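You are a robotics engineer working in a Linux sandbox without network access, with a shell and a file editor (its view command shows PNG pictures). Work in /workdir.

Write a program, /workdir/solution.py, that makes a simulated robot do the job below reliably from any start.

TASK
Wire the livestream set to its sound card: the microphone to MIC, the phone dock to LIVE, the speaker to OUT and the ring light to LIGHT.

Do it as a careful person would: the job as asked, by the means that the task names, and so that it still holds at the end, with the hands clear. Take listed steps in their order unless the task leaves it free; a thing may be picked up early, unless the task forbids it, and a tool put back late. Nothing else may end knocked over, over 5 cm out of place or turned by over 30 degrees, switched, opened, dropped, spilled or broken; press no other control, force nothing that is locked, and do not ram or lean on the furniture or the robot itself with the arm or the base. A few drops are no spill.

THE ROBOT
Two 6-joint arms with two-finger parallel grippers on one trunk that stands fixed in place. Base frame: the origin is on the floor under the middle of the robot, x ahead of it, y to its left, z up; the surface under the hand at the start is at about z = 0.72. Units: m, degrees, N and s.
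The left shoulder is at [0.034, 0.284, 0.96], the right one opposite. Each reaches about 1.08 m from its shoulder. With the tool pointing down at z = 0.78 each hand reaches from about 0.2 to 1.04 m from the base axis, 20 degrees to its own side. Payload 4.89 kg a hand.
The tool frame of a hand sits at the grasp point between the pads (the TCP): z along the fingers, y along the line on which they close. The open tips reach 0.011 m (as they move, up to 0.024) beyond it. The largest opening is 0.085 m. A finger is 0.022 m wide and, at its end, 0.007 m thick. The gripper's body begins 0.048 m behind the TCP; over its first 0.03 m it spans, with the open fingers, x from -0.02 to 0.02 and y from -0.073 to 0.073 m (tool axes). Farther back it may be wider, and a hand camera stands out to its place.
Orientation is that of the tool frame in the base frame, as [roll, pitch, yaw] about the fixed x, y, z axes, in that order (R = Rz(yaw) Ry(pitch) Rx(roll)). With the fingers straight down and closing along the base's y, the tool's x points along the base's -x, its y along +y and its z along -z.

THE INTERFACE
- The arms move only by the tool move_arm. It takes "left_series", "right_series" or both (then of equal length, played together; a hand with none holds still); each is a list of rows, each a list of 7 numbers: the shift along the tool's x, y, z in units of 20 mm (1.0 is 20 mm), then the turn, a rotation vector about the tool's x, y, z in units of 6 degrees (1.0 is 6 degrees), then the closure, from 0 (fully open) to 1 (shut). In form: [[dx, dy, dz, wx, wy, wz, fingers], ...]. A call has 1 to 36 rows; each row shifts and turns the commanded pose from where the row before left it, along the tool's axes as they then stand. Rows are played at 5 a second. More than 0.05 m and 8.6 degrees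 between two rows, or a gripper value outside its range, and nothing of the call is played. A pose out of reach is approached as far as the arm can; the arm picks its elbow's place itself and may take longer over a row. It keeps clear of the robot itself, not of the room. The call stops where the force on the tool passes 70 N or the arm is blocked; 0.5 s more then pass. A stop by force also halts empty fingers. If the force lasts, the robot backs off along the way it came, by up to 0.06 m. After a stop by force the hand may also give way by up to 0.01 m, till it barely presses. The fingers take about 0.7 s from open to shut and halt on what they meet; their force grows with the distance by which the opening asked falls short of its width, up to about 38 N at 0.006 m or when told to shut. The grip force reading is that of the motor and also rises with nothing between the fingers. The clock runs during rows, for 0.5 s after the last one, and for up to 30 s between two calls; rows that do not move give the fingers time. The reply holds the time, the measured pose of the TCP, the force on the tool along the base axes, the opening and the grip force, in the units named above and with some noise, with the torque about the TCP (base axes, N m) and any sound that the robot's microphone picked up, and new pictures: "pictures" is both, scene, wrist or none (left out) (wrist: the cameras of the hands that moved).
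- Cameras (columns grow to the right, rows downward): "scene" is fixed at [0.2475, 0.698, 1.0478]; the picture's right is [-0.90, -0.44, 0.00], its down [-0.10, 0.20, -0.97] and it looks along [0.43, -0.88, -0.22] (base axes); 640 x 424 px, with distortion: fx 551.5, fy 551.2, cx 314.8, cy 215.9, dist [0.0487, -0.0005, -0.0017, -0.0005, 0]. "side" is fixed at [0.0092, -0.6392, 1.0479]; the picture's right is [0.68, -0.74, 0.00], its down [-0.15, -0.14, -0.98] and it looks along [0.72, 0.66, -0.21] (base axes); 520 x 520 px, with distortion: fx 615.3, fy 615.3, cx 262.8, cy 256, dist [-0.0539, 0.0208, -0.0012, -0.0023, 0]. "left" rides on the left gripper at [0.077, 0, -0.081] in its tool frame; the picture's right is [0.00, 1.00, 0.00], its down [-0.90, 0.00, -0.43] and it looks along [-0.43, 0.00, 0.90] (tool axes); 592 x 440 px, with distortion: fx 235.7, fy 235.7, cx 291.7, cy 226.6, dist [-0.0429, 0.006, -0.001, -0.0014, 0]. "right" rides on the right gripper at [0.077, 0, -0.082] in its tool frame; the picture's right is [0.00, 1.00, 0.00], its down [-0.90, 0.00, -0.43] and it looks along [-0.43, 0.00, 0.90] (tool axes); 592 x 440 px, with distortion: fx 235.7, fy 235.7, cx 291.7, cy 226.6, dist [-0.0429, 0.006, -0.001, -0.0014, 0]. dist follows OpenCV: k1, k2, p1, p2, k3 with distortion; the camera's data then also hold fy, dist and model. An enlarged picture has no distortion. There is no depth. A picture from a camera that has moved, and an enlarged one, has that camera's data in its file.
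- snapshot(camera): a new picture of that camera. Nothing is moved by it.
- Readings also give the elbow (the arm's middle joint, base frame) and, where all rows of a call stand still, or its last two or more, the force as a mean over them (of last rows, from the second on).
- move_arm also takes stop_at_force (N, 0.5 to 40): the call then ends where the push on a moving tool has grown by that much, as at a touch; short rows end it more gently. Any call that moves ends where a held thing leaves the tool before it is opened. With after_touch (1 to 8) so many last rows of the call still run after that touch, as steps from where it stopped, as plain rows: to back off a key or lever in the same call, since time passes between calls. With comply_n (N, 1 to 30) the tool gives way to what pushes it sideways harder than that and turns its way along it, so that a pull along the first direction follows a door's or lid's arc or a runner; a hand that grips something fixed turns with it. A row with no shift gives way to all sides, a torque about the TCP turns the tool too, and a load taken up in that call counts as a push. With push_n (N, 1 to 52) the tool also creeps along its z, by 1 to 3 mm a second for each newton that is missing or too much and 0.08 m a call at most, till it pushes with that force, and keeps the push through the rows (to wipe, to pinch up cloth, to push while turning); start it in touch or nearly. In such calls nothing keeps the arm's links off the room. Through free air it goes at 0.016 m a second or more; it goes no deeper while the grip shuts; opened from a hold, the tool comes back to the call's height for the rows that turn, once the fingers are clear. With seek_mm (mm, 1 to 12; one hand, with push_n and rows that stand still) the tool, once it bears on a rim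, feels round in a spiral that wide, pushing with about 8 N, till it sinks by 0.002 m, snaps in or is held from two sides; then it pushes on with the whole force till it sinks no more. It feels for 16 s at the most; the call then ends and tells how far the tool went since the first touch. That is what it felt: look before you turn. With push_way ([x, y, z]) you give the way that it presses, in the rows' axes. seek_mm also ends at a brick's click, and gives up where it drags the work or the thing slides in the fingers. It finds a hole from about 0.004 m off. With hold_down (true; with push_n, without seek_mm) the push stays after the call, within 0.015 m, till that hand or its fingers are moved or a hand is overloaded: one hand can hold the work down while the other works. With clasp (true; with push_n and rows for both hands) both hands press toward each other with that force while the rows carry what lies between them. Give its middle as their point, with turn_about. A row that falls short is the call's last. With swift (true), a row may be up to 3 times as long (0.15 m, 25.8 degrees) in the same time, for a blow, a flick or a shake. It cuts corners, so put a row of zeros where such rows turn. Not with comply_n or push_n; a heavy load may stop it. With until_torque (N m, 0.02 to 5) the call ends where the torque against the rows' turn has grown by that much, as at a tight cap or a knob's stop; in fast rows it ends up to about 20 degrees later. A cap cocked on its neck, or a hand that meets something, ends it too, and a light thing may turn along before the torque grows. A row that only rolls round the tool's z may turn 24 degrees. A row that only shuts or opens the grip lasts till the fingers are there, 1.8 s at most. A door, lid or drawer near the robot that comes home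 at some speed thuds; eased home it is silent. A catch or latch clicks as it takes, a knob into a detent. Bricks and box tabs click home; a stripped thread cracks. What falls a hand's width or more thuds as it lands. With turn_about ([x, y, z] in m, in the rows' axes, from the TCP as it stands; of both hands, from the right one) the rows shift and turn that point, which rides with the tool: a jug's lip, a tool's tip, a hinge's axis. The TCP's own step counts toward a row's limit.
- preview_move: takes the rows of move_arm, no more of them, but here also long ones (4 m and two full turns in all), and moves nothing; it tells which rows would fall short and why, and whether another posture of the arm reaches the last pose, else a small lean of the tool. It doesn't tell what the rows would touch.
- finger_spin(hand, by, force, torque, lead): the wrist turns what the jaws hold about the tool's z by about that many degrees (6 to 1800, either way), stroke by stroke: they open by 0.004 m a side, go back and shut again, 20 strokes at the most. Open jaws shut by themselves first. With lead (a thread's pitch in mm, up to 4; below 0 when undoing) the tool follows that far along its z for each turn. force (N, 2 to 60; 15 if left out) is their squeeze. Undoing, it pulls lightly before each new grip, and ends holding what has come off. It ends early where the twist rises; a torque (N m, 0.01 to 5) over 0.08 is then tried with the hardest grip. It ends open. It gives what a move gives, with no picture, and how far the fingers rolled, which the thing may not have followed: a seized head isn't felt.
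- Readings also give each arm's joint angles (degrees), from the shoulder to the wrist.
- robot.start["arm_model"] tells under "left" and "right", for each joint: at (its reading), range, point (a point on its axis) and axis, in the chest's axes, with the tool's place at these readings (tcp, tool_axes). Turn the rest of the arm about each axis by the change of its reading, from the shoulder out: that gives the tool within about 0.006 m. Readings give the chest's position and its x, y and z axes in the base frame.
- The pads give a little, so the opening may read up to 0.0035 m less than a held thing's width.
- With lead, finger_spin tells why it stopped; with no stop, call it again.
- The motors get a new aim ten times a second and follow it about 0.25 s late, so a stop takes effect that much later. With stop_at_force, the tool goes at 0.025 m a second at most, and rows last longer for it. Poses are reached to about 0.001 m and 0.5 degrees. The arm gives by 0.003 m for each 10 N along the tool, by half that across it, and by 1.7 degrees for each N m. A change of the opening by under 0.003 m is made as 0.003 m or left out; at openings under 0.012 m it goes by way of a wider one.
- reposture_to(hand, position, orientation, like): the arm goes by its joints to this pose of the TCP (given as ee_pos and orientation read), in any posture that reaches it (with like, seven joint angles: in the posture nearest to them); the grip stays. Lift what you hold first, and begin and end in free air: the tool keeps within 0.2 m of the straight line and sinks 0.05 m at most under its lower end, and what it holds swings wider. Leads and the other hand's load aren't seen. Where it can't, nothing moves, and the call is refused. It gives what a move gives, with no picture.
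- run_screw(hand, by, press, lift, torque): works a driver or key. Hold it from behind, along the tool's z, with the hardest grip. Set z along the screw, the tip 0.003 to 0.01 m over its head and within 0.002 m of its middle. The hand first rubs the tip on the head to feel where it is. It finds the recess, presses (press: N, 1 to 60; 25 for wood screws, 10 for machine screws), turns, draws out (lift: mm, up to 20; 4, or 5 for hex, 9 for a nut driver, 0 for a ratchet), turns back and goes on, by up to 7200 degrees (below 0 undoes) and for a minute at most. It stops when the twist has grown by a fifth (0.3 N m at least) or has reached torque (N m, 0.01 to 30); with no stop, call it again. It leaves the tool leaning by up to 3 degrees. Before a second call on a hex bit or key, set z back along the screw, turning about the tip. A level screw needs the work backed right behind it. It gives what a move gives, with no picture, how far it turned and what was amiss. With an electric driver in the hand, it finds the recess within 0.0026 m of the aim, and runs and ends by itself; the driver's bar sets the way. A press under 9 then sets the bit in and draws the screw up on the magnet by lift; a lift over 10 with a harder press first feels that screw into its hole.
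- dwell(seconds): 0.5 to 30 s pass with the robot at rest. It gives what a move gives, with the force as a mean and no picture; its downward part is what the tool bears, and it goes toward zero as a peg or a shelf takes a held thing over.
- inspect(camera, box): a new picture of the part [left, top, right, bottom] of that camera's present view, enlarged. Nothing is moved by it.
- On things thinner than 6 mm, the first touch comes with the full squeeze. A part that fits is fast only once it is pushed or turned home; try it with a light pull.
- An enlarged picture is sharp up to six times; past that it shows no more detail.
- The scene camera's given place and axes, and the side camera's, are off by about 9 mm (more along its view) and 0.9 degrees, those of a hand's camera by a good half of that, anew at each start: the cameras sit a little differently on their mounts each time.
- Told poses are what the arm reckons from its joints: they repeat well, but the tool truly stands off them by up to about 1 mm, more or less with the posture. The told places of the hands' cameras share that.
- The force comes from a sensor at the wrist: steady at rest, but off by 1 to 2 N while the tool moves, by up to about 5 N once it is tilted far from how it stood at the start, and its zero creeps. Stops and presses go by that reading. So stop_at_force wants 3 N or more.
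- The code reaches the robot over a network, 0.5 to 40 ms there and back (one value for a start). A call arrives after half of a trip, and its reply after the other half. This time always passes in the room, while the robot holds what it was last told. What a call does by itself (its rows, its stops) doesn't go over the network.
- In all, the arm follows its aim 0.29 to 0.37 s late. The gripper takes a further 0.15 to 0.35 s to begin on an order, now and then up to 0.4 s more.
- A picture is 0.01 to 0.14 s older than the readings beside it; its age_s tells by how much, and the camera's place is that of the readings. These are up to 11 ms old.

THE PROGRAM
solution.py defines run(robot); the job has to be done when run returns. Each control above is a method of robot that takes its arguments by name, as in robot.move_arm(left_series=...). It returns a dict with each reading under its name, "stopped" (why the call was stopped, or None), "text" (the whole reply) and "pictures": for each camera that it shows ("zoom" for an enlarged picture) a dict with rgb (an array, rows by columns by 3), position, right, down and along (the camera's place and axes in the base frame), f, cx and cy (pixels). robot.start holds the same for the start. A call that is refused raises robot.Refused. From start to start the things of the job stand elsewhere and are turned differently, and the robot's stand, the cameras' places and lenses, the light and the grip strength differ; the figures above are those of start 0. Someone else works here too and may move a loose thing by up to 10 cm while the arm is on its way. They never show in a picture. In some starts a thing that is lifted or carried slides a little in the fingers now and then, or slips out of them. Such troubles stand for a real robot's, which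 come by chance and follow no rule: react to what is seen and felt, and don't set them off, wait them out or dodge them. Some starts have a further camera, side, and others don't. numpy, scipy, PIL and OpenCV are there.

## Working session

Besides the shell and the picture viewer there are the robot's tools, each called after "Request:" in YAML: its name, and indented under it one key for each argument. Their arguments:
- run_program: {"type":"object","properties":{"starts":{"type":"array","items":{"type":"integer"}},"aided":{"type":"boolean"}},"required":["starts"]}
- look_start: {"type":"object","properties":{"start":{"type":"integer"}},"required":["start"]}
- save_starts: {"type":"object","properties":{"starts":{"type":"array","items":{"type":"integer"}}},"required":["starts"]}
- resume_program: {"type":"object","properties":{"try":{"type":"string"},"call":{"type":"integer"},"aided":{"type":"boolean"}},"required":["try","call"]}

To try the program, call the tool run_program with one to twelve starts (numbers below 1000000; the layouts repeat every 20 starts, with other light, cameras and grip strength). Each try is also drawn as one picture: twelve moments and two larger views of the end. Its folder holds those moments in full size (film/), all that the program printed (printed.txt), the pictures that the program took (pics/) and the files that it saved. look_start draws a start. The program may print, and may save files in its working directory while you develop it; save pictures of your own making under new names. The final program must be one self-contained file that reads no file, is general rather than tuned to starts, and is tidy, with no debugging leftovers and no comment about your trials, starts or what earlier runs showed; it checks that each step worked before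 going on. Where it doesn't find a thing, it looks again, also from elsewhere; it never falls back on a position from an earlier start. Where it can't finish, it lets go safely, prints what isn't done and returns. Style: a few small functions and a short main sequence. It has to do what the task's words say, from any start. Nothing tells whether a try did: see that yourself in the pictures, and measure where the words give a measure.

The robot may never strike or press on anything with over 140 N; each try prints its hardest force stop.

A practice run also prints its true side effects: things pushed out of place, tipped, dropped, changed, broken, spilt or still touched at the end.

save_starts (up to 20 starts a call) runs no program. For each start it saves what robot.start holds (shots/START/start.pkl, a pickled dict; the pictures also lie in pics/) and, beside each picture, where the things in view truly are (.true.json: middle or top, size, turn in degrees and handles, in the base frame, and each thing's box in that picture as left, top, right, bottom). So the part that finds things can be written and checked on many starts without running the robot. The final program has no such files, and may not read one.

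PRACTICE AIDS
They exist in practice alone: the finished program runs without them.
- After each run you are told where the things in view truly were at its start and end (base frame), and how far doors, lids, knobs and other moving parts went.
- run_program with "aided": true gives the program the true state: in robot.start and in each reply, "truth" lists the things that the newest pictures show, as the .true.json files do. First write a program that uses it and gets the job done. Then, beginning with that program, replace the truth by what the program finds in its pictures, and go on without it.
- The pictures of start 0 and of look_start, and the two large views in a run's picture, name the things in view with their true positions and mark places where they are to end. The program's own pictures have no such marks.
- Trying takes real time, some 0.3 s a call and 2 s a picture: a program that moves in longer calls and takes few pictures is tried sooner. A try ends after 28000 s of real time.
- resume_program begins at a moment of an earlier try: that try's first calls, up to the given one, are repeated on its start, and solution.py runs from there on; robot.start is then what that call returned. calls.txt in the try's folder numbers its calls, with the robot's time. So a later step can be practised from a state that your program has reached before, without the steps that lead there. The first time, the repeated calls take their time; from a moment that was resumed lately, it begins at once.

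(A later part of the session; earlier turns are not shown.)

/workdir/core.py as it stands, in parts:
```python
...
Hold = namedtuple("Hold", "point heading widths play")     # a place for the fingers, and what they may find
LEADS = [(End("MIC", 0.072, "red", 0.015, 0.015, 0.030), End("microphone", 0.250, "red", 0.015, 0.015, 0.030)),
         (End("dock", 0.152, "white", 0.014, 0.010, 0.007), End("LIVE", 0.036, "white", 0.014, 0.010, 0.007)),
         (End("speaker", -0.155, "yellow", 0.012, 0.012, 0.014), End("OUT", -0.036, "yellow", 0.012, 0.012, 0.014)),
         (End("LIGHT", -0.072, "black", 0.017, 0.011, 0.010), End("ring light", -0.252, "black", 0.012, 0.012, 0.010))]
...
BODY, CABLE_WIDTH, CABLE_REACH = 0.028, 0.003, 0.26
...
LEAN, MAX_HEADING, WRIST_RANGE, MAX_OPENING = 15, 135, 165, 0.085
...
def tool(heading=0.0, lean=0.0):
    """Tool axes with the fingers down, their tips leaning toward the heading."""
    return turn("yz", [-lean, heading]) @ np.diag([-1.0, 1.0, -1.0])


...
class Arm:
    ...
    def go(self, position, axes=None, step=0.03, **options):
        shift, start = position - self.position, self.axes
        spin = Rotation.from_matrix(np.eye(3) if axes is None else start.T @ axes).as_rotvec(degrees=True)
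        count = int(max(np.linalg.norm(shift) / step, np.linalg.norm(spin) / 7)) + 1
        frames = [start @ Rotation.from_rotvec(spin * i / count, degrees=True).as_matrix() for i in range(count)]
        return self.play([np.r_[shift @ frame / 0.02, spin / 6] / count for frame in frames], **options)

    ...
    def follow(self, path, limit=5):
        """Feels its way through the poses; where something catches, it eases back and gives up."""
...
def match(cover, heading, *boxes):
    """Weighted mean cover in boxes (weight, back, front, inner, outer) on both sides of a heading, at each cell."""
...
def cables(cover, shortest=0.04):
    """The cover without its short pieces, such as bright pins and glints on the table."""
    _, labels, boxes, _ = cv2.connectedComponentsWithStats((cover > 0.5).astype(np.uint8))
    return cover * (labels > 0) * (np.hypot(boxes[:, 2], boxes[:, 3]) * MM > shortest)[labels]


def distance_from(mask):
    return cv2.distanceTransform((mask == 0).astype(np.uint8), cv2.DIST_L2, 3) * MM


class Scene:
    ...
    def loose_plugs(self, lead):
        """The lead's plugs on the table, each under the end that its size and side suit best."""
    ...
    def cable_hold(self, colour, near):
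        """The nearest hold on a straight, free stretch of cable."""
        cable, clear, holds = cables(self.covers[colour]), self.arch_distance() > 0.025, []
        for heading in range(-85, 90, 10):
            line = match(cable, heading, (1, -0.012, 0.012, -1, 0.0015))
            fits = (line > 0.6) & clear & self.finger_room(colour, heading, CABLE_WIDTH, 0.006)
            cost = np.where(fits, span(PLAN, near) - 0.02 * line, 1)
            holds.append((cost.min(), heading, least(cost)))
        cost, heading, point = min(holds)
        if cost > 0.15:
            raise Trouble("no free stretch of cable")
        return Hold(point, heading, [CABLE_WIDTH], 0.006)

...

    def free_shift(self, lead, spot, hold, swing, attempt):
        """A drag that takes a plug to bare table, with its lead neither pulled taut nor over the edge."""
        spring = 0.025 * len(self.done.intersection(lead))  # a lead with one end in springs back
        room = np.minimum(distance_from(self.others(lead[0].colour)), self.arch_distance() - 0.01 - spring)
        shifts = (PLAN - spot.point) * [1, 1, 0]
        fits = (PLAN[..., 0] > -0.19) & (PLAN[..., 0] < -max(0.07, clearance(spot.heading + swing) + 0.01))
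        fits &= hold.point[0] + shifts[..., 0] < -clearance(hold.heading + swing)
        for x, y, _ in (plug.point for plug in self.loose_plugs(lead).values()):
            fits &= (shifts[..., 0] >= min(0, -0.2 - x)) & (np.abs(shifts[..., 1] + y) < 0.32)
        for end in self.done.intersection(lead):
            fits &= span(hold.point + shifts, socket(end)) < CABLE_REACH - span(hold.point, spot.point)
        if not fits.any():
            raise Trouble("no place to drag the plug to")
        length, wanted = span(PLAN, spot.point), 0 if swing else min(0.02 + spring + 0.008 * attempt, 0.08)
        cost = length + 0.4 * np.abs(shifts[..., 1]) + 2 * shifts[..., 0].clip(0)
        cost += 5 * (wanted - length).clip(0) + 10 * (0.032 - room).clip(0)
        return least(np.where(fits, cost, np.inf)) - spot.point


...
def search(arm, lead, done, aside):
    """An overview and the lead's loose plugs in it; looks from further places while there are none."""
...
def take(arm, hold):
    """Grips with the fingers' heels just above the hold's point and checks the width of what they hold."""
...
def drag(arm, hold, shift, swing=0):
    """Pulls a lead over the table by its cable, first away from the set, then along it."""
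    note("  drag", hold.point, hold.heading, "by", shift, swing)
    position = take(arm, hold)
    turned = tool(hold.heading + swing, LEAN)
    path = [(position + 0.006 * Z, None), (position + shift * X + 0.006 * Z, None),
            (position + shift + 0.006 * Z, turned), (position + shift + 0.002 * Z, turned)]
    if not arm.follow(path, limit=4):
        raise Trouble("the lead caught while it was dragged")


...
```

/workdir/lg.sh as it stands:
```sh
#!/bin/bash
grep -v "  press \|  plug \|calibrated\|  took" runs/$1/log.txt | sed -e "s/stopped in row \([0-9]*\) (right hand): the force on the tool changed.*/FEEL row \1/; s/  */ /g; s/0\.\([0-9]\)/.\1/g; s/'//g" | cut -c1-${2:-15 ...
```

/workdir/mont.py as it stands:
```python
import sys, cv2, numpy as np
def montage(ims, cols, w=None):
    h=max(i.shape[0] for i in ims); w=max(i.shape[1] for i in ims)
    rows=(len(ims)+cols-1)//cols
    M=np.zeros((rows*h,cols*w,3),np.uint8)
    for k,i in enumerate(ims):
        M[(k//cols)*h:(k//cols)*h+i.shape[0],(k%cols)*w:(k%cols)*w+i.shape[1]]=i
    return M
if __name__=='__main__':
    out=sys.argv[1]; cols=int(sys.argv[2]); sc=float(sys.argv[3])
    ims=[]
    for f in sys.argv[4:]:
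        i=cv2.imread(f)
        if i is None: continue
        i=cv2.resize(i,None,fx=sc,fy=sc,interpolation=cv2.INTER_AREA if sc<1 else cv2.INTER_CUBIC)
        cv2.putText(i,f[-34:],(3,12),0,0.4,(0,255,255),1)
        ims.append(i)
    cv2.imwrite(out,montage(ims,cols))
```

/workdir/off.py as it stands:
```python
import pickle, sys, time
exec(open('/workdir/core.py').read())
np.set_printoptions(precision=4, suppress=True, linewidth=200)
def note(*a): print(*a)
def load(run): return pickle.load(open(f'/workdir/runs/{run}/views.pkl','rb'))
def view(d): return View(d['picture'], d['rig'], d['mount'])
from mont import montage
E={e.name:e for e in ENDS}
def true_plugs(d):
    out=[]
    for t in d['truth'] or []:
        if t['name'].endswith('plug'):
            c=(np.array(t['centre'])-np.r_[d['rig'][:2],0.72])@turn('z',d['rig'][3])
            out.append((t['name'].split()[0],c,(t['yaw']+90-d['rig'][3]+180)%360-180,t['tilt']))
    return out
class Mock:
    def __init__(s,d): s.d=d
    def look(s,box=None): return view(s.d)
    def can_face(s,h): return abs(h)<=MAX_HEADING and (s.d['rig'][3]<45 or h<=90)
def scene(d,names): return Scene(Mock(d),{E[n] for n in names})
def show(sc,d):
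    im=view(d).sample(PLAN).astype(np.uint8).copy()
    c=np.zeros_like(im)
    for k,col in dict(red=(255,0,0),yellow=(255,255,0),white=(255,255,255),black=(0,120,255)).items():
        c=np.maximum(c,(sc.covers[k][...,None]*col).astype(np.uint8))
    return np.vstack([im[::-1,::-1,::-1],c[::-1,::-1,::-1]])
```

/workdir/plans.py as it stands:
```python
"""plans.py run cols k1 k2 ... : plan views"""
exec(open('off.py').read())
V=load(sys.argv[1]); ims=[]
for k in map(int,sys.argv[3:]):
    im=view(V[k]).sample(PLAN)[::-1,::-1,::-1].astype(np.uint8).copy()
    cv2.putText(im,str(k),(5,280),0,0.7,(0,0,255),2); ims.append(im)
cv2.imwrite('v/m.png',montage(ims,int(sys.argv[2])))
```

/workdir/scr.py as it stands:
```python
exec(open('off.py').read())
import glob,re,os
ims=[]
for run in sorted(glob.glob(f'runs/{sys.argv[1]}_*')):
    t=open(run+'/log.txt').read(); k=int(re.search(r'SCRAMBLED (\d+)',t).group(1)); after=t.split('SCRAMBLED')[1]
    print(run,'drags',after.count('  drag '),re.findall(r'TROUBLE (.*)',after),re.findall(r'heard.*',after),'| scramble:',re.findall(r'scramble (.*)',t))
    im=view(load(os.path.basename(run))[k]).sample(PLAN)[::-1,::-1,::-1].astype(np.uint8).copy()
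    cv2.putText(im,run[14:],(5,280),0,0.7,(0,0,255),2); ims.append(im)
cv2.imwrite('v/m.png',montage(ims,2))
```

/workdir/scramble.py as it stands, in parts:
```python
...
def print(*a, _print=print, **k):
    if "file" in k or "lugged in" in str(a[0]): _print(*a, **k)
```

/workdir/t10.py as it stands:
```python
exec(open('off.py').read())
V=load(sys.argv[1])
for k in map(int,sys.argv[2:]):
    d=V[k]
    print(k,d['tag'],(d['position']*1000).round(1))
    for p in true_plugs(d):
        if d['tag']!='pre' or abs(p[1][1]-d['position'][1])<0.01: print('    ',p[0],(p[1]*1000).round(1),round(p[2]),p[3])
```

View /workdir/v/m.png

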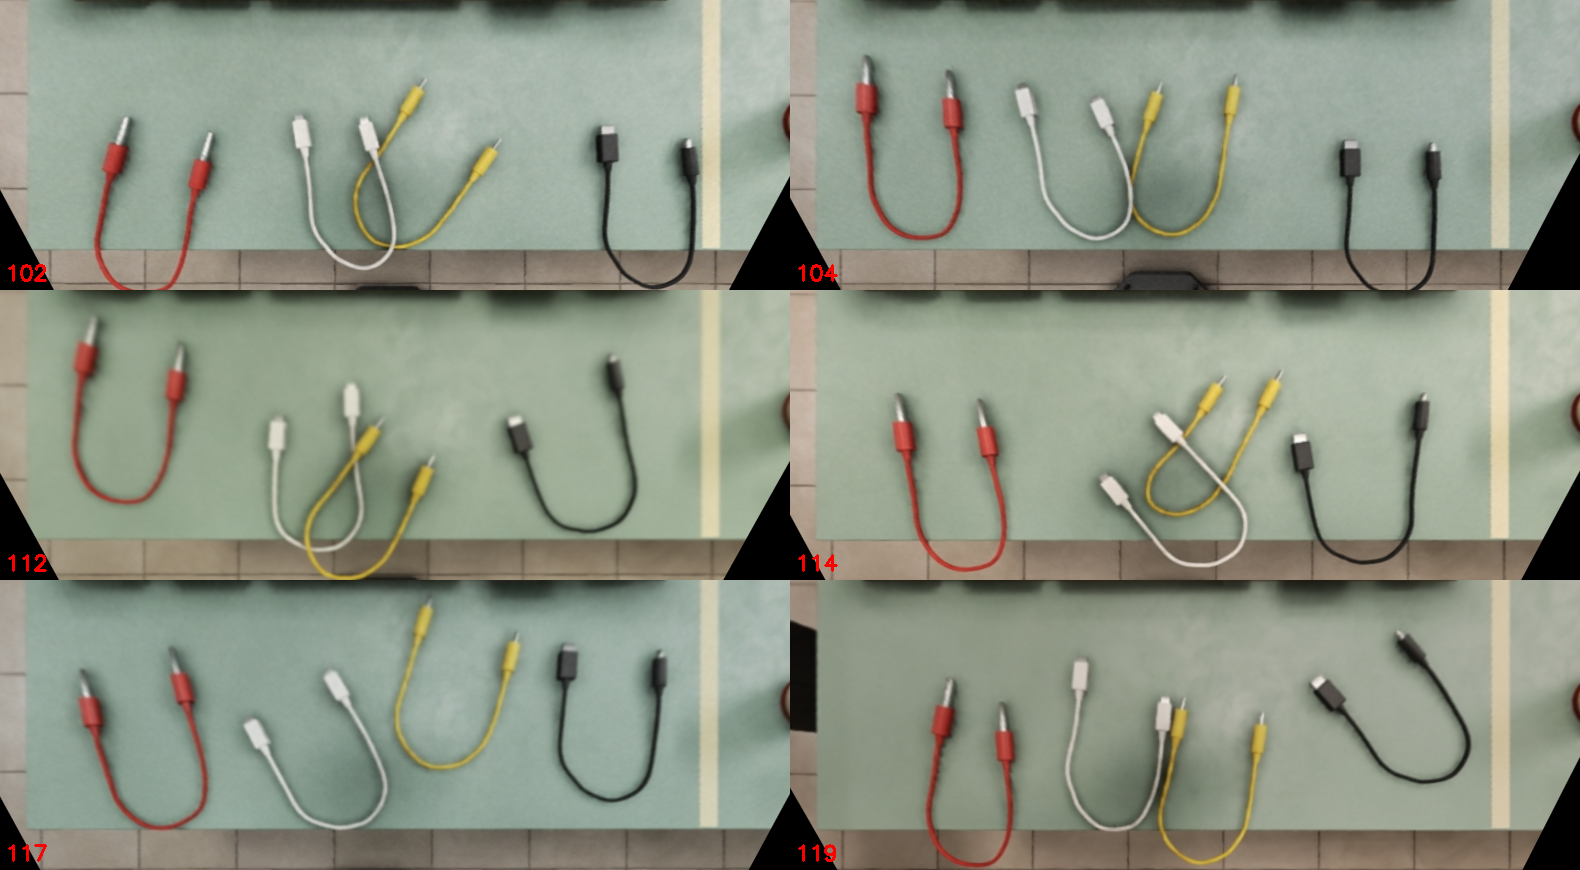

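```bash
cd /workdir && head -16 runs/038_start117/log.txt | cut -c1-200; python3 - <<'EOF'
import glob,re,numpy as np
rows=[]
for f in sorted(glob.glob('runs/0*/log.txt')):
    n=int(f[5:8])
    if n<15: continue
    t=open(f).read()
    c=re.findall(r'calibrated \d+ \d+ \[([^\]]*)\]',t)
    if not c: continue
    z=float(c[-1].split()[2])
    g=[(float(m[0]),float(m[1].split()[2]),float(m[2].split()[2])) for m in re.findall(r'took ([-0-9.e]+) \[([^\]]*)\] \[([^\]]*)\]',t)]
    cab=[x for x in g if x[0]<0.006]
    if cab: rows.append((round((z-.72)*1e3,1),f[5:-8],[round(x[0]*1e3,1) for x in cab][:8],[round(x[2]) for x in cab][:8], 'red',round(g[[x[0]>0.006 for x in g].index(True)][0]*1e3,1) if any(x[0]>0.006 for x in g) else 0))
for r in sorted(rows): print(*r)
EOF
```

```text
[  5] calibrated 20 20 [ 0.7415 -0.0597  0.722   0.1622] [-0.0029  0.006  -0.0125 -0.0968 -0.1346 -0.0918]
[ 12] calibrated 31 31 [ 0.7425 -0.0596  0.7218  0.1235] [-0.0024  0.0059 -0.0142 -0.0454 -0.2298  0.0074]
[ 14]   took 0.0 [-0.0001 -0.0002  0.0007] [-1.1996  0.2026  0.1   ]
[ 14]   scramble the fingers missed and closed to 0.0000 m
[ 16]   took 0.0012 [ 0.0003 -0.0002  0.0005] [-0.3983  0.8009  1.2   ]
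[ 16]   scramble the fingers missed and closed to 0.0012 m
[ 18]   took 0.0012 [-0.     -0.0003  0.0002] [-0.1     0.0002  0.3   ]
[ 18]   scramble the fingers missed and closed to 0.0012 m
[ 20]   took 0.0004 [0.0005 0.0007 0.0006] [-0.3989  0.5009  1.    ]
[ 20]   scramble the fingers missed and closed to 0.0004 m
[ 21] SCRAMBLED 20
[ 23]   sees {'MIC': ([-0.109, 0.186], 15, 0.96)}
[ 23]   hold MIC [-0.1129  0.185   0.    ] 15 [0.015, 0.015] 0.0055 
[ 23]   took 0.0148 [0.0001 0.0001 0.    ] [-0.3     0.0006  0.6   ]
[ 24]   push SNAP peak 16 -2:7w -1:16 1:7w 1:15 3:7w! 3:16
[ 26]   sees {'microphone': ([-0.128, 0.236], 60, 0.94)}
-1.6 017_start34 [2.9] [1] red 14.8
-1.3 017_start36 [2.9, 2.9, 2.3, 2.9, 2.9] [2, 0, 0, 0, 2] red 14.8
-1.1 019_start51 [2.7, 3.2, 2.7, 2.7] [1, 0, 1, 0] red 14.7
-1.0 018_start45 [2.0, 2.9, 3.2, 2.9, 2.9, 2.9, 2.0] [3, -1, 1, 0, 0, 0, 0] red 14.8
-0.9 015_start31 [2.8, 2.5, 3.1] [-1, 0, -1] red 14.8
-0.9 016_start22 [2.4, 3.2, 2.7, 2.7, 2.7, 2.7, 2.7, 3.2] [1, 0, 0, 0, 0, -1, 0, 0] red 14.9
-0.9 038_start114 [2.4, 2.4, 2.8, 2.4] [1, 0, 1, 0] red 14.8
-0.7 018_start40 [2.7, 2.7] [0, 0] red 14.8
-0.6 015_start33 [2.4, 3.2, 2.9, 3.2, 2.9, 2.9] [1, 0, 1, 1, 1, 1] red 14.7
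-0.6 027_start21111 [2.8, 2.8, 2.8] [3, 0, 0] red 14.8
-0.6 031_start64 [2.9, 2.9, 3.2, 2.6, 2.6, 2.6, 0.0, 0.0] [0, 0, 1, 1, 0, 1, 3, 0] red 14.7
-0.6 035_start6505 [2.9, 2.9] [-1, 0] red 14.7
-0.5 017_start42 [2.8] [0] red 14.9
-0.5 034_start6505 [1.9, 2.9, 1.6, 2.9, 2.9, 2.9, 1.9, 1.9] [-1, -1, 0, -1, -1, -1, -1, -1] red 14.7
-0.5 035_start64 [2.9] [1] red 14.7
-0.3 015_start28 [2.4, 2.8, 2.8, 2.8, 2.8, 2.8, 2.8, 2.8] [1, 0, 0, 0, 0, 0, -1, 0] red 14.8
-0.3 019_start53 [2.9, 2.9, 2.3, 2.9, 2.9, 2.9] [0, 0, 0, 0, 0, 0] red 14.8
-0.3 023_start66 [3.2] [0] red 14.7
-0.2 023_start65 [2.9, 2.9] [0, 0] red 14.8
-0.2 035_start21212 [2.8, 2.8, 2.0] [1, 0, 0] red 14.8
-0.2 038_start104 [2.3, 2.3, 2.3, 2.3, 2.9] [1, 1, 1, 0, 0] red 14.8
-0.1 015_start26 [2.5, 2.5, 2.0, 2.5, 2.5, 2.0, 2.0, 2.0] [0, 1, 1, 0, 0, 0, 1, 1] red 14.8
-0.1 019_start56 [2.4, 2.4, 3.2, 2.7, 3.2, 2.7] [2, 1, 0, 0, 0, 0] red 14.9
-0.1 034_start64 [2.9, 2.9, 2.9] [0, 0, 0] red 14.7
-0.1 038_start102 [2.7, 2.7, 2.3, 2.7, 3.2] [1, 1, 1, 1, 0] red 14.7
0.0 016_start46 [2.1, 2.9] [0, 0] red 14.8
0.0 017_start27 [3.0, 3.0] [0, 0] red 14.8
0.0 018_start49 [2.8] [1] red 14.7
0.0 023_start71 [2.1, 2.3] [0, 1] red 14.8
0.0 034_start21212 [2.5, 2.8, 2.5, 2.5, 2.8, 1.7, 2.0, 2.0] [0, 1, 1, 0, 0, 2, 1, 1] red 14.8
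0.1 019_start45 [2.9, 2.9, 3.2, 2.9, 2.0] [0, 0, 0, 0, -1] red 14.8
0.2 031_start79 [3.1, 3.1, 3.1, 2.8, 0.0, 0.0, 3.1, 3.1] [0, 0, 0, 0, 0, 0, 0, 1] red 14.9
0.3 016_start48 [3.1, 3.1] [0, 0] red 14.8
0.3 027_start21212 [2.8] [1] red 14.8
0.3 027_start6505 [2.9, 2.9] [-2, 0] red 14.7
0.4 015_start38 [2.9, 2.3] [-1, 0] red 14.8
0.4 016_start39 [3.2, 3.2] [0, -1] red 14.7
0.4 017_start30 [3.2] [1] red 14.8
0.4 038_start119 [2.9, 2.4, 2.4, 2.4] [0, 0, 0, 0] red 14.7
0.5 031_start21212 [2.5, 3.1, 3.1, 2.8, 0.0, 0.0, 0.0, 2.8] [2, 0, 0, 0, 1, 1, 0, 1] red 14.8
0.6 017_start20 [3.2, 3.2, 3.2, 3.2] [1, 1, 1, 1] red 14.7
0.6 035_start79 [2.8, 2.8] [0, 0] red 14.9
0.9 017_start32 [2.3] [0] red 14.7
0.9 034_start79 [2.8, 2.5, 2.8, 2.8] [0, 0, 0, 0] red 14.9
1.1 038_start112 [1.5, 1.3, 1.5, 2.0] [0, -1, -1, 0] red 14.8
1.8 038_start117 [0.0, 1.2, 1.2, 0.4] [0, 1, 0, 1] red 14.8
```

```bash
cd /workdir && python3 - <<'EOF'
import glob,re,numpy as np
z={}
for f in glob.glob('runs/0*/log.txt'):
    c=re.findall(r'calibrated \d+ \d+ \[([^\]]*)\]',open(f).read())
    if c: z[f.split('start')[1][:-8]]=round((float(c[-1].split()[2])-.72)*1e3,1)
v=np.array(list(z.values())); print(len(v),v.mean(),v.std(),sorted(z.items(),key=lambda x:x[1])[:4],sorted(z.items(),key=lambda x:x[1])[-4:])
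s=open('core.py').read()
def rep(a,b):
    global s
    assert s.count(a)==1,(s.count(a),a)
    s=s.replace(a,b)
rep('''        """The nearest hold on a straight, free stretch of cable."""''','''        """The nearest hold on a straight, free stretch of cable, so low that the fingers graze the table."""''')
rep("return Hold(point, heading, [CABLE_WIDTH], 0.006)","return Hold(point - 0.0012 * Z, heading, [CABLE_WIDTH], 0.006)")
rep('''    position = take(arm, hold)
    turned = tool(hold.heading + swing, LEAN)
    path = [(position + 0.006 * Z, None), (position + shift * X + 0.006 * Z, None),
            (position + shift + 0.006 * Z, turned), (position + shift + 0.002 * Z, turned)]
''','''    lifted, turned = take(arm, hold) + 0.007 * Z, tool(hold.heading + swing, LEAN)
    arm.go(lifted)
    path = [(lifted + shift * X, None), (lifted + shift, turned), (lifted + shift - 0.004 * Z, turned)]
''')
open('core.py','w').write(s)
s=open('scramble.py').read()
rep("            arm.follow(","            arm.go(p + 0.007 * Z)\n            arm.follow(")
open('scramble.py','w').write(s)
EOF
cat core.py scramble.py debug.py > solution.py; python3 -c "import solution"
```

```text
43 -0.11162790697674418 0.6908738323633747 [('34', -1.6), ('36', -1.3), ('51', -1.1), ('45', -1.0)] [('7606', 1.0), ('21', 1.1), ('112', 1.1), ('117', 1.8)]
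```

Request:
run_program:
  starts: [117,112,34,36,128,143]
  aided: true

```text
start 117: the program ran to its end; ended at 666 s after 477 calls; force stops 0; side effects: none; picture: runs/039_start117/film.png
truly, at the start (base frame, m): red lead middle [0.537, 0.151, 0.723]; red plug middle [0.623, 0.218, 0.727], turned -77.0 degrees; red plug middle [0.643, 0.128, 0.727], turned -77.0 degrees; white lead middle [0.536, -0.028, 0.723]; white plug middle [0.591, 0.054, 0.725], turned -62.0 degrees; white plug middle [0.635, -0.027, 0.725], turned -62.0 degrees; yellow lead middle [0.602, -0.134, 0.723]; yellow plug middle [0.701, -0.115, 0.726], turned -106.0 degrees; yellow plug middle [0.676, -0.203, 0.726], turned -106.0 degrees; black lead middle [0.568, -0.301, 0.723]; black plug middle [0.659, -0.258, 0.725], turned -92.0 degrees; black plug middle [0.655, -0.35, 0.726], turned -92.0 degrees; shadow drum middle [0.62, -0.505, 0.759], turned -90.0 degrees; electric candle middle [0.575, -0.59, 0.762], turned -90.0 degrees
truly, at the end (base frame, m): red lead middle [0.656, 0.101, 0.745]; red plug middle [0.743, 0.19, 0.756], turned -90.0 degrees; red plug middle [0.743, 0.012, 0.756], turned -90.0 degrees; white lead middle [0.646, 0.034, 0.745]; white plug middle [0.731, 0.092, 0.756], turned -90.0 degrees; white plug middle [0.731, -0.024, 0.756], turned -90.0 degrees; yellow lead middle [0.647, -0.155, 0.743]; yellow plug middle [0.735, -0.096, 0.756], turned -90.0 degrees; yellow plug middle [0.735, -0.215, 0.756], turned -90.0 degrees; black lead middle [0.655, -0.221, 0.747]; black plug middle [0.732, -0.132, 0.756], turned -90.0 degrees; black plug middle [0.733, -0.312, 0.756], turned -90.0 degrees; phin leaflet middle [0.934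, -0.06, 0.853], turned 90.0 degrees
All four leads are plugged in.

start 112: the program ran to its end; ended at 714 s after 494 calls; force stops 0; side effects: none; picture: runs/039_start112/film.png
truly, at the start (base frame, m): red lead middle [0.577, 0.244, 0.723]; red plug middle [0.683, 0.269, 0.727], turned -102.0 degrees; red plug middle [0.665, 0.178, 0.727], turned -102.0 degrees; white lead middle [0.617, 0.011, 0.723]; white plug middle [0.698, 0.067, 0.725], turned -83.0 degrees; white plug middle [0.709, -0.024, 0.725], turned -83.0 degrees; yellow lead middle [0.604, -0.098, 0.723]; yellow plug middle [0.701, -0.067, 0.726], turned -99.0 degrees; yellow plug middle [0.687, -0.158, 0.726], turned -99.0 degrees; black lead middle [0.505, -0.229, 0.723]; black plug middle [0.582, -0.166, 0.725], turned -78.0 degrees; black plug middle [0.601, -0.256, 0.726], turned -78.0 degrees; shadow drum middle [0.62, -0.455, 0.759], turned -90.0 degrees; sweets tray leaflet middle [0.934, -0.45, 0.853], turned 90.0 degrees; electric candle middle [0.575, -0.54, 0.762], turned -90.0 degrees; green lantern roof middle [0.755, -0.555, 0.741], turned -90.0 degrees
truly, at the end (base frame, m): red lead middle [0.656, 0.151, 0.745]; red plug middle [0.743, 0.24, 0.756], turned -90.0 degrees; red plug middle [0.743, 0.062, 0.756], turned -90.0 degrees; white lead middle [0.646, 0.084, 0.745]; white plug middle [0.731, 0.142, 0.756], turned -90.0 degrees; white plug middle [0.731, 0.026, 0.756], turned -90.0 degrees; yellow lead middle [0.647, -0.104, 0.744]; yellow plug middle [0.735, -0.046, 0.756], turned -90.0 degrees; yellow plug middle [0.735, -0.165, 0.756], turned -90.0 degrees; black lead middle [0.655, -0.171, 0.747]; black plug middle [0.732, -0.082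, 0.756], turned -90.0 degrees; black plug middle [0.733, -0.262, 0.756], turned -90.0 degrees; phin leaflet middle [0.934, -0.01, 0.853], turned 90.0 degrees
All four leads are plugged in.

start 34: the program ran to its end; ended at 658 s after 467 calls; force stops 0; side effects: none; picture: runs/039_start34/film.png
truly, at the start (base frame, m): red lead middle [0.546, 0.222, 0.723]; red plug middle [0.648, 0.261, 0.727], turned -94.0 degrees; red plug middle [0.641, 0.169, 0.727], turned -94.0 degrees; white lead middle [0.584, 0.034, 0.723]; white plug middle [0.65, 0.107, 0.725], turned -70.0 degrees; white plug middle [0.681, 0.021, 0.725], turned -70.0 degrees; yellow lead middle [0.553, -0.11, 0.723]; yellow plug middle [0.642, -0.064, 0.726], turned -87.0 degrees; yellow plug middle [0.646, -0.156, 0.726], turned -87.0 degrees; black lead middle [0.482, -0.229, 0.721]; black plug middle [0.561, -0.168, 0.725], turned -80.0 degrees; black plug middle [0.577, -0.258, 0.726], turned -80.0 degrees; shadow drum middle [0.62, -0.455, 0.759], turned -90.0 degrees
truly, at the end (base frame, m): red lead middle [0.656, 0.151, 0.745]; red plug middle [0.743, 0.24, 0.756], turned -90.0 degrees; red plug middle [0.743, 0.062, 0.756], turned -90.0 degrees; white lead middle [0.646, 0.084, 0.745]; white plug middle [0.731, 0.142, 0.756], turned -90.0 degrees; white plug middle [0.731, 0.026, 0.756], turned -90.0 degrees; yellow lead middle [0.647, -0.103, 0.743]; yellow plug middle [0.735, -0.046, 0.756], turned -90.0 degrees; yellow plug middle [0.735, -0.165, 0.756], turned -90.0 degrees; black lead middle [0.655, -0.171, 0.747]; black plug middle [0.732, -0.082, 0.756], turned -90.0 degrees; black plug middle [0.733, -0.262, 0.756], turned -90.0 degrees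; phin leaflet middle [0.934, -0.01, 0.853], turned 90.0 degrees
All four leads are plugged in.

start 36: the program ran to its end; ended at 717 s after 504 calls; force stops 0; side effects: none; picture: runs/039_start36/film.png
truly, at the start (base frame, m): red lead middle [0.52, 0.21, 0.723]; red plug middle [0.621, 0.251, 0.727], turned -93.0 degrees; red plug middle [0.616, 0.16, 0.727], turned -93.0 degrees; white lead middle [0.607, 0.126, 0.728]; white plug middle [0.698, 0.16, 0.725], turned -97.0 degrees; white plug middle [0.688, 0.069, 0.725], turned -96.0 degrees; yellow lead middle [0.522, 0.003, 0.723]; yellow plug middle [0.611, 0.052, 0.726], turned -88.0 degrees; yellow plug middle [0.615, -0.04, 0.726], turned -88.0 degrees; black lead middle [0.55, -0.19, 0.723]; black plug middle [0.65, -0.18, 0.725], turned -112.0 degrees; black plug middle [0.616, -0.266, 0.726], turned -112.0 degrees; shadow drum middle [0.62, -0.455, 0.759], turned -90.0 degrees; electric candle middle [0.575, -0.54, 0.762], turned -90.0 degrees; green lantern roof middle [0.755, -0.555, 0.741], turned -90.0 degrees
truly, at the end (base frame, m): red lead middle [0.656, 0.151, 0.745]; red plug middle [0.743, 0.24, 0.756], turned -90.0 degrees; red plug middle [0.743, 0.062, 0.756], turned -90.0 degrees; white lead middle [0.646, 0.085, 0.752]; white plug middle [0.731, 0.142, 0.756], turned -90.0 degrees; white plug middle [0.731, 0.026, 0.756], turned -90.0 degrees; yellow lead middle [0.647, -0.106, 0.743]; yellow plug middle [0.735, -0.046, 0.756], turned -90.0 degrees; yellow plug middle [0.735, -0.165, 0.756], turned -90.0 degrees; black lead middle [0.655, -0.171, 0.747]; black plug middle [0.732, -0.082, 0.756], turned -90.0 degrees; black plug middle [0.733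, -0.262, 0.756], turned -90.0 degrees; phin leaflet middle [0.934, -0.01, 0.853], turned 90.0 degrees
All four leads are plugged in.

start 128: the program ran to its end; ended at 1335 s after 900 calls; force stops 0; side effects: live yellow a on the floor; live yellow b on the floor; picture: runs/039_start128/film.png
truly, at the start (base frame, m): red lead middle [0.539, 0.215, 0.723]; red plug middle [0.639, 0.258, 0.727], turned -92.0 degrees; red plug middle [0.636, 0.166, 0.727], turned -92.0 degrees; white lead middle [0.609, 0.019, 0.723]; white plug middle [0.693, 0.063, 0.725], turned -87.0 degrees; white plug middle [0.698, -0.029, 0.725], turned -87.0 degrees; yellow lead middle [0.519, -0.034, 0.723]; yellow plug middle [0.588, 0.042, 0.726], turned -69.0 degrees; yellow plug middle [0.621, -0.044, 0.726], turned -69.0 degrees; black lead middle [0.586, -0.16, 0.723]; black plug middle [0.678, -0.12, 0.725], turned -94.0 degrees; black plug middle [0.672, -0.211, 0.726], turned -94.0 degrees; shadow drum middle [0.62, -0.455, 0.759], turned -90.0 degrees; sweets tray leaflet middle [0.934, -0.45, 0.853], turned 90.0 degrees; electric candle middle [0.575, -0.54, 0.762], turned -90.0 degrees; green lantern roof middle [0.755, -0.555, 0.741], turned -90.0 degrees
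truly, at the end (base frame, m): red lead middle [0.656, 0.151, 0.745]; red plug middle [0.743, 0.24, 0.756], turned -90.0 degrees; red plug middle [0.743, 0.062, 0.756], turned -90.0 degrees; white lead middle [0.646, 0.089, 0.745]; white plug middle [0.731, 0.142, 0.756], turned -90.0 degrees; white plug middle [0.731, 0.026, 0.756], turned -90.0 degrees; yellow lead middle [0.481, -0.143, 0.005]; yellow plug middle [0.58, -0.138, 0.006], turned 123.0 degrees; yellow plug middle [0.546, -0.072, 0.006], turned 104.0 degrees; black lead middle [0.656, -0.171, 0.746]; black plug middle [0.732, -0.082, 0.756], turned -90.0 degrees; black plug middle [0.733, -0.262, 0.756], turned -90.0 degrees; phin leaflet middle [0.934, -0.01, 0.853], turned 90.0 degrees
Not plugged in: speaker, OUT

start 143: the program ran to its end; ended at 704 s after 510 calls; force stops 0; side effects: none; picture: runs/039_start143/film.png
truly, at the start (base frame, m): red lead middle [0.409, -0.229, 0.719]; red plug middle [0.357, -0.133, 0.727], turned 3.0 degrees; red plug middle [0.449, -0.128, 0.727], turned 3.0 degrees; white lead middle [0.615, -0.099, 0.724]; white plug middle [0.601, -0.001, 0.725], turned -20.0 degrees; white plug middle [0.688, -0.032, 0.725], turned -20.0 degrees; yellow lead middle [0.684, -0.127, 0.723]; yellow plug middle [0.645, -0.034, 0.726], turned -4.0 degrees; yellow plug middle [0.737, -0.04, 0.726], turned -4.0 degrees; black lead middle [0.855, -0.13, 0.723]; black plug middle [0.813, -0.039, 0.725], turned -3.0 degrees; black plug middle [0.905, -0.044, 0.726], turned -3.0 degrees; phin leaflet middle [0.61, 0.234, 0.853], turned -180.0 degrees; gold phin cup middle [0.455, 0.405, 0.75], turned -180.0 degrees; blue phin lid middle [0.34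, 0.39, 0.737], turned -180.0 degrees; red phin cup middle [0.735, 0.415, 0.75], turned -180.0 degrees
truly, at the end (base frame, m): red lead middle [0.448, -0.043, 0.743]; red plug middle [0.36, 0.043, 0.756], turned 0.0 degrees; red plug middle [0.538, 0.043, 0.756], turned 0.0 degrees; white lead middle [0.516, -0.054, 0.745]; white plug middle [0.458, 0.031, 0.756], turned 0.0 degrees; white plug middle [0.574, 0.031, 0.756], turned 0.0 degrees; yellow lead middle [0.706, -0.053, 0.744]; yellow plug middle [0.646, 0.035, 0.756], turned 0.0 degrees; yellow plug middle [0.765, 0.035, 0.756], turned 0.0 degrees; black lead middle [0.772, -0.045, 0.748]; black plug middle [0.682, 0.032, 0.756], turned 0.0 degrees; black plug middle [0.862, 0.033, 0.756], turned 0.0 degrees; phin leaflet middle [0.61, 0.234, 0.853], turned -180.0 degrees; blue phin lid middle [0.34, 0.39, 0.737], turned -180.0 degrees; gold phin cup middle [0.455, 0.405, 0.75], turned -180.0 degrees
All four leads are plugged in.
```

```bash
cd /workdir && cp final_v7.py solution.py && python3 scr.py 039 | cut -c1-420; grep -h "took 0.00" runs/039_start{117,112,34,36}/log.txt | cut -c1-90; ./lg.sh 039_start128 150 | head -50
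```

```text
runs/039_start112 drags 1 [] [] | scramble: []
runs/039_start117 drags 0 [] [] | scramble: []
runs/039_start128 drags 0 ['the lead was not seen', 'the lead was not seen', 'the lead was not seen', 'the lead was not seen', 'the lead was not seen', 'the lead was not seen', 'the lead was not seen', 'the lead was not seen', 'the lead was not seen', 'the lead was not seen', 'the lead was not seen', 'the lead was not seen', 'the lead was not seen', 'the lead was not seen', 'the lead was not seen', 'the lead was not 
runs/039_start143 drags 1 [] [] | scramble: []
runs/039_start34 drags 0 [] [] | scramble: []
runs/039_start36 drags 2 [] [] | scramble: []
[ 14]   took 0.0027 [ 0.0003 -0.0001  0.0007] [-0.9999  0.1007  1.1   ]
[ 16]   took 0.0027 [ 0.0001 -0.0002  0.0006] [-2.1998  0.3016  2.7   ]
[ 18]   took 0.0027 [ 0.0002 -0.0002  0.0007] [0.7011 1.4995 3.3   ]
[ 20]   took 0.0027 [-0.0004  0.0001  0.0006] [-0.5002 -0.2996 -0.1   ]
[ 14]   took 0.0024 [-0.0007  0.0001  0.    ] [ 0.4996 -0.2009  0.1   ]
[ 16]   took 0.0028 [ 0.0005  0.0004 -0.0002] [ 0.0033  1.8    -0.2   ]
[ 18]   took 0.002 [0.0001 0.0001 0.0005] [1.0018 0.9982 0.5   ]
[ 20]   took 0.0024 [ 0.0002 -0.0002  0.0002] [ 0.6004  0.1989 -0.7   ]
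[ 39]   took 0.0028 [-0.0005 -0.0004  0.0003] [ 0.6015  0.7989 -1.    ]
[ 14]   took 0.0029 [-0.0002  0.0004  0.0009] [ 0.5998 -0.6002  2.8   ]
[ 16]   took 0.0029 [-0.0002  0.      0.0007] [-0.8     0.1003  2.3   ]
[ 18]   took 0.0023 [0.0002 0.0001 0.0003] [-1.8008 -1.9993  3.3   ]
[ 20]   took 0.0029 [-0.      0.0007  0.0005] [0.5003 0.8998 1.4   ]
[ 14]   took 0.0029 [0.     0.0003 0.0012] [-1.4998  0.2012  2.4   ]
[ 16]   took 0.0029 [-0.0001  0.0002  0.0006] [-0.7999  0.1006  1.2   ]
[ 18]   took 0.0029 [ 0.0001 -0.0003  0.001 ] [ 0.2995 -0.7002  2.2   ]
[ 20]   took 0.0029 [-0.0001 -0.0001  0.0008] [ 0.6    -0.0005  2.2   ]
[ 29]   took 0.0029 [0.     0.0009 0.0009] [-1.7988  1.6014  2.1   ]
[ 37]   took 0.0029 [-0.0001  0.0005  0.001 ] [-0.6992  1.0005  2.1   ]
[ 16] call 58 [heard: thud]
[ 20] SCRAMBLED 19
[ 22] sees {MIC: ([-.089, .167], -20, .94)}
[ 22] hold MIC [-.0928 .1684 0. ] -20 [.015, .015] .0055 
[ 23] push SNAP peak 15 -9:15 -6:6w -6:12 -4:13 -1:13 1:14!
[ 25] sees {microphone: ([-.074, .239], 45, .94)}
[ 25] hold microphone [-.0768 .2362 0. ] 45 [.015] .0055 
[ 26] push SNAP peak 19 -4:14 -3:19 0:9w 0:17 3:7w! 3:14
[ 28] sees {dock: ([-.166, .081], 0, .82)}
[ 28] hold dock [-.17 .081 0. ] 0 [.014, .014] .0055 
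[ 29] push SNAP peak 21 -3:11w -2:16 -2:15w -1:21 2:12w! 2:17
[ 31] sees {LIVE: ([-.133, .007], -60, .85)}
[ 31] hold LIVE [-.135 .0105 0. ] -60 [.014] .0055 
[ 32] push SNAP peak 17 -6:0 -5:4 -4:8 -2:11 -0:13 1:17!
[ 36] TROUBLE the lead was not seen
[ 40] TROUBLE the lead was not seen
[ 44] TROUBLE the lead was not seen
[ 48] TROUBLE the lead was not seen
[ 52] TROUBLE the lead was not seen
[ 56] TROUBLE the lead was not seen
[ 60] TROUBLE the lead was not seen
[ 64] TROUBLE the lead was not seen
[ 68] TROUBLE the lead was not seen
[ 72] TROUBLE the lead was not seen
[ 76] TROUBLE the lead was not seen
[ 80] TROUBLE the lead was not seen
[ 82] sees {LIGHT: ([-.109, -.122], 0, .91)}
[ 82] hold LIGHT [-.113 -.122 0. ] 0 [.017, .012] .0055 
[ 83] push SNAP peak 27 -4:15 -4:14w -3:20 -3:22w -3:27 1:16w!
[ 85] sees {ring light: ([-.123, -.213], -55, .91)}
[ 85] hold ring light [-.1253 -.2097 0. ] -55 [.012] .0055 
[ 86] push SNAP peak 17 -9:5 -7:8 -6:12 -5:17 -2:8w! -1:16
[ 86] push FAIL peak 28 -2:8 -2:14 -1:21 -1:28
[ 86] push FAIL peak 29 -2:8 -2:14 -2:18 -1:25 0:29
[ 86] push FAIL peak 25 -2:7 -2:14 -1:18 -1:25
[ 86] push FAIL peak 26 -2:8 -2:15 -2:19 -1:26
[ 86] push FAIL peak 29 -2:8 -2:14 -1:23 -1:29
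[ 86] push FAIL peak 27 -2:5 -2:12 -1:19 -1:24 1:27
[ 90] TROUBLE the lead was not seen
[ 94] TROUBLE the lead was not seen
[ 98] TROUBLE the lead was not seen
[102] TROUBLE the lead was not seen
[106] TROUBLE the lead was not seen
[110] TROUBLE the lead was not seen
[114] TROUBLE the lead was not seen
[118] TROUBLE the lead was not seen
[122] TROUBLE the lead was not seen
[126] TROUBLE the lead was not seen
[130] TROUBLE the lead was not seen
[134] TROUBLE the lead was not seen
```

View /workdir/v/m.png

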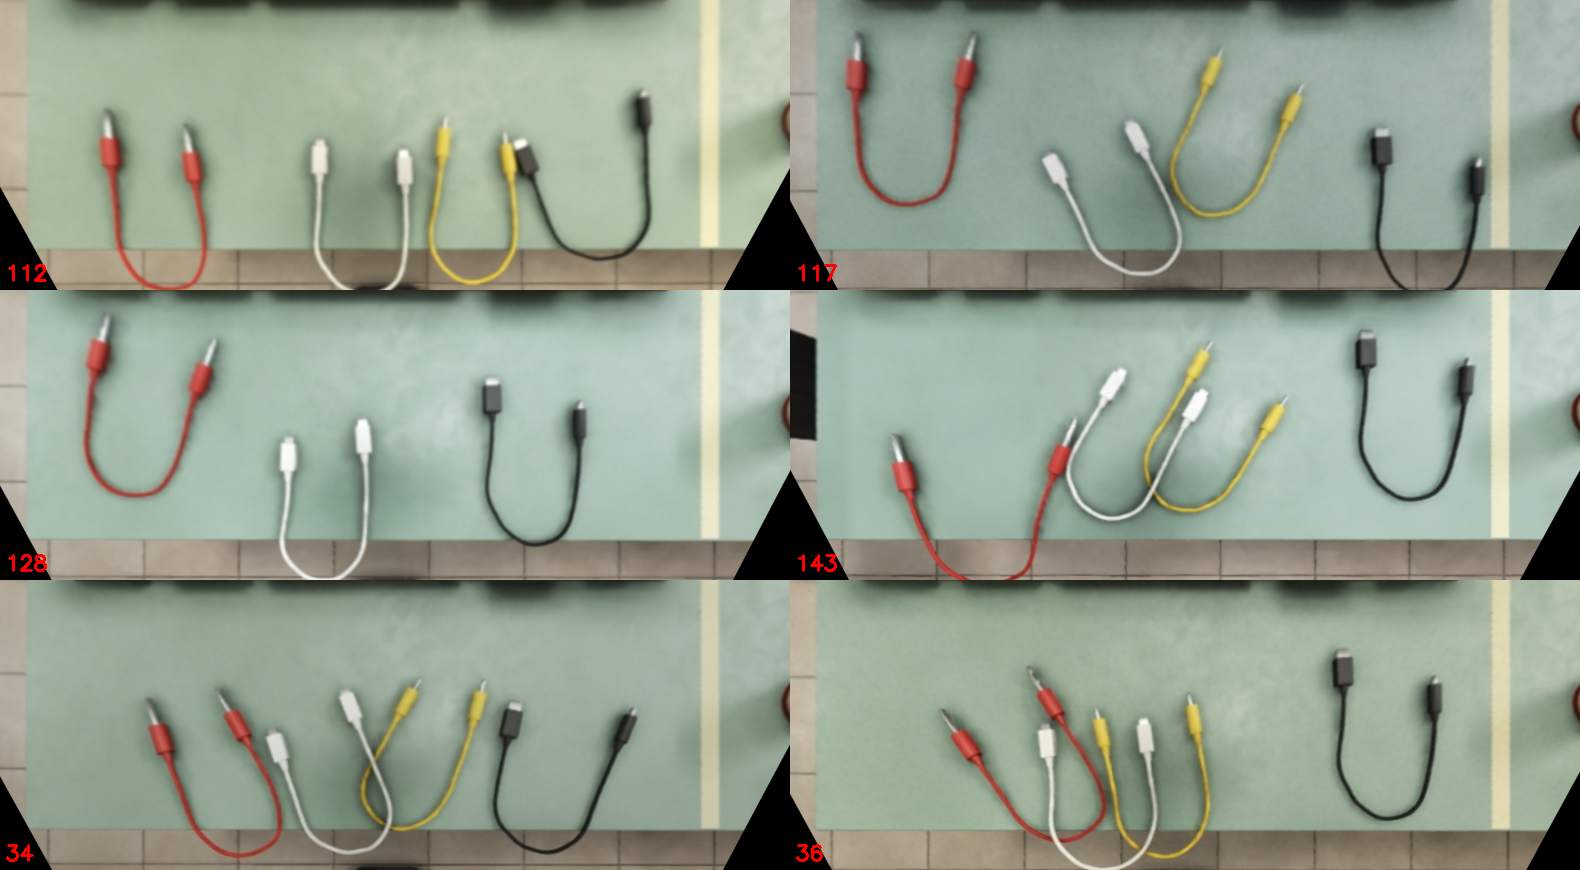

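```bash
cd /workdir && python3 plans.py 039_start128 2 12 14 15 16; sed -n 48,61p runs/039_start128/calls.txt; python3 t10.py 039_start128 14 16
```

```text
48 70.1 s inspect
49 73.3 s move_arm
50 74.2 s move_arm
51 76.6 s move_arm
52 77.5 s move_arm
53 79.3 s move_arm
54 80.2 s move_arm
55 82.0 s move_arm
56 86.7 s move_arm
57 88.6 s move_arm
58 90.4 s move_arm
59 93.1 s move_arm
60 94.0 s move_arm
61 96.7 s move_arm
14  [-108.7  -29.9  249.9]
     red [-51.7 266.    8. ] -13 90
     red [-75. 162.   8.] -19 90
     white [-48.2  73.    5. ] 3 90
     white [-43.5 -19.    5. ] 3 90
     yellow [-153.3   52.3    6. ] 21 90
     yellow [-120.5  -33.8    6. ] 21 90
     black [ -63.7 -110.     5. ] -4 90
     black [ -70. -201.    6.] -4 90
16  [-109.9  -30.1  249.7]
     red [-51.7 266.    8. ] -13 90
     red [-75. 162.   8.] -19 90
     white [-164.2   80.3    5. ] -2 90
     white [-146.4    6.2    5. ] 4 90
     yellow [-161.8 -127.7 -714. ] -147 90
     yellow [-195.6  -61.6 -714. ] -166 90
     black [ -63.7 -110.     5. ] -4 90
     black [ -70. -201.    6.] -4 90
```

View /workdir/v/m.png

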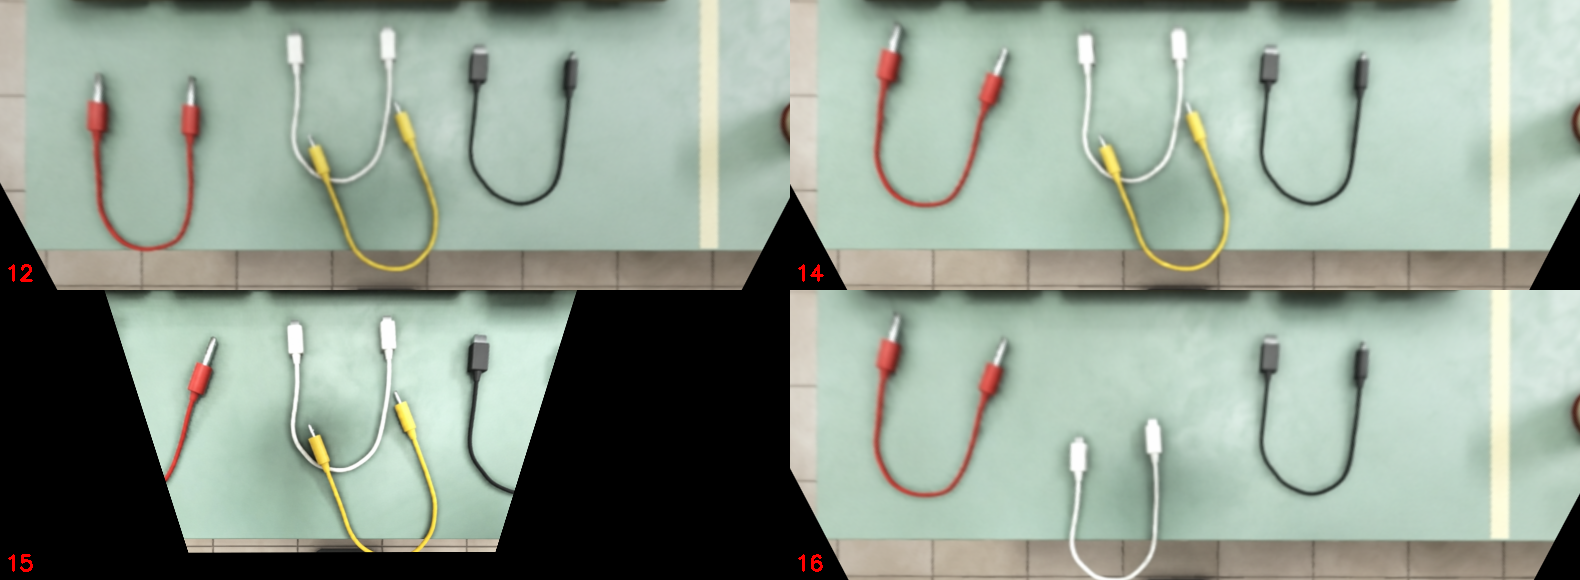

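```bash
cd /workdir && cp core.py core_v7b.py && python3 - <<'EOF'
s=open('core.py').read()
def rep(a,b):
    global s
    assert s.count(a)==1,(s.count(a),a)
    s=s.replace(a,b)
rep('''    def free_shift(self, lead, spot, hold, swing, attempt):
        """A drag that takes a plug to bare table, with its lead neither pulled taut nor over the edge."""
''','''    def plugs_in_tow(self, lead):
        """Where the loose plugs lie that may come along with a lead: its own, and those of leads that touch it."""
        near = distance_from(cables(self.covers[lead[0].colour])) < 0.005
        touching = [other for other in LEADS if cables(self.covers[other[0].colour])[near].any()]
        return [spot.point for other in touching for spot in self.loose_plugs(other).values()]

    def free_shift(self, lead, spot, hold, swing, attempt):
        """A drag that takes a plug to bare table, and pulls no lead taut or over the edge."""
''')
rep("for x, y, _ in (plug.point for plug in self.loose_plugs(lead).values()):","for x, y, _ in self.plugs_in_tow(lead):")
open('core.py','w').write(s)
EOF
cat > t11.py <<'EOF'
exec(open('off.py').read())
import glob,os,re
for run in sorted(glob.glob('runs/0*')):
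    n=int(run[5:8])
    if n not in (17,19,23,27,35,38,39) or not os.path.exists(run+'/views.pkl'): continue
    t=open(run+'/log.txt').read()
    if '  drag ' not in t: continue
    V=load(os.path.basename(run)); done=[]; last=None; seen=None
    for l in t.split('\n'):
        m=re.match(r'\[ *(\d+)\]\s+hold (ring light|\w+)',l)
        if m: last=m.group(2)
        if 'push SNAP' in l: done.append(last)
        m=re.search(r"sees \{'([^']*)'",l)
        if m: seen=m.group(1)
        m=re.match(r'\[ *(\d+)\]\s+drag .* by \[([^\]]*)\]',l)
        if m:
            k=int(m.group(1))-1
            while V[k]['tag']: k-=1
            sh=np.array(m.group(2).split(),float)
            lead=[L for L in LEADS if E[seen] in L][0]
            P=scene(V[k],done).plugs_in_tow(lead)
            bad=[p[:2].round(3).tolist() for p in P if sh[0]<min(0,-0.2-p[0])-0.002 or abs(sh[1]+p[1])>0.32]
            if bad: print(run[5:],k,seen,sh[:2],len(P),bad)
EOF
python3 t11.py
```

```text
Traceback (most recent call last):
  File "/workdir/t11.py", line 21, in <module>
    P=scene(V[k],done).plugs_in_tow(lead)
  File "<string>", line 422, in plugs_in_tow
  File "<string>", line 351, in loose_plugs
IndexError: tuple index out of range
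```

```bash
cd /workdir && sed -n 344,354p core.py; grep -n "loose_plugs" core.py
```

```text
    def loose_plugs(self, lead):
        """The lead's plugs on the table, each under the end that its size and side suit best."""
        seated = [socket(end) - 0.02 * X for end in lead if end in self.done]
        options = [[(end, spot) for spot in find_plugs(self.covers[end.colour], end)
                    if all(span(spot.point, point) > 0.03 for point in seated)]
                   for end in lead if end not in self.done]
        choices = [[option] for option in sum(options, [])]
        choices += [pair for pair in product(*options) if span(pair[0][1].point, pair[-1][1].point) > 0.015]
        return dict(max(choices, default=[], key=lambda c: sum(spot.score + spot.point[1] * end.y for end, spot in c)))

    def confirm(self, lead, guess, rough):
344:    def loose_plugs(self, lead):
422:        return [spot.point for other in touching for spot in self.loose_plugs(other).values()]
458:        plugs = scene.loose_plugs(lead)
```

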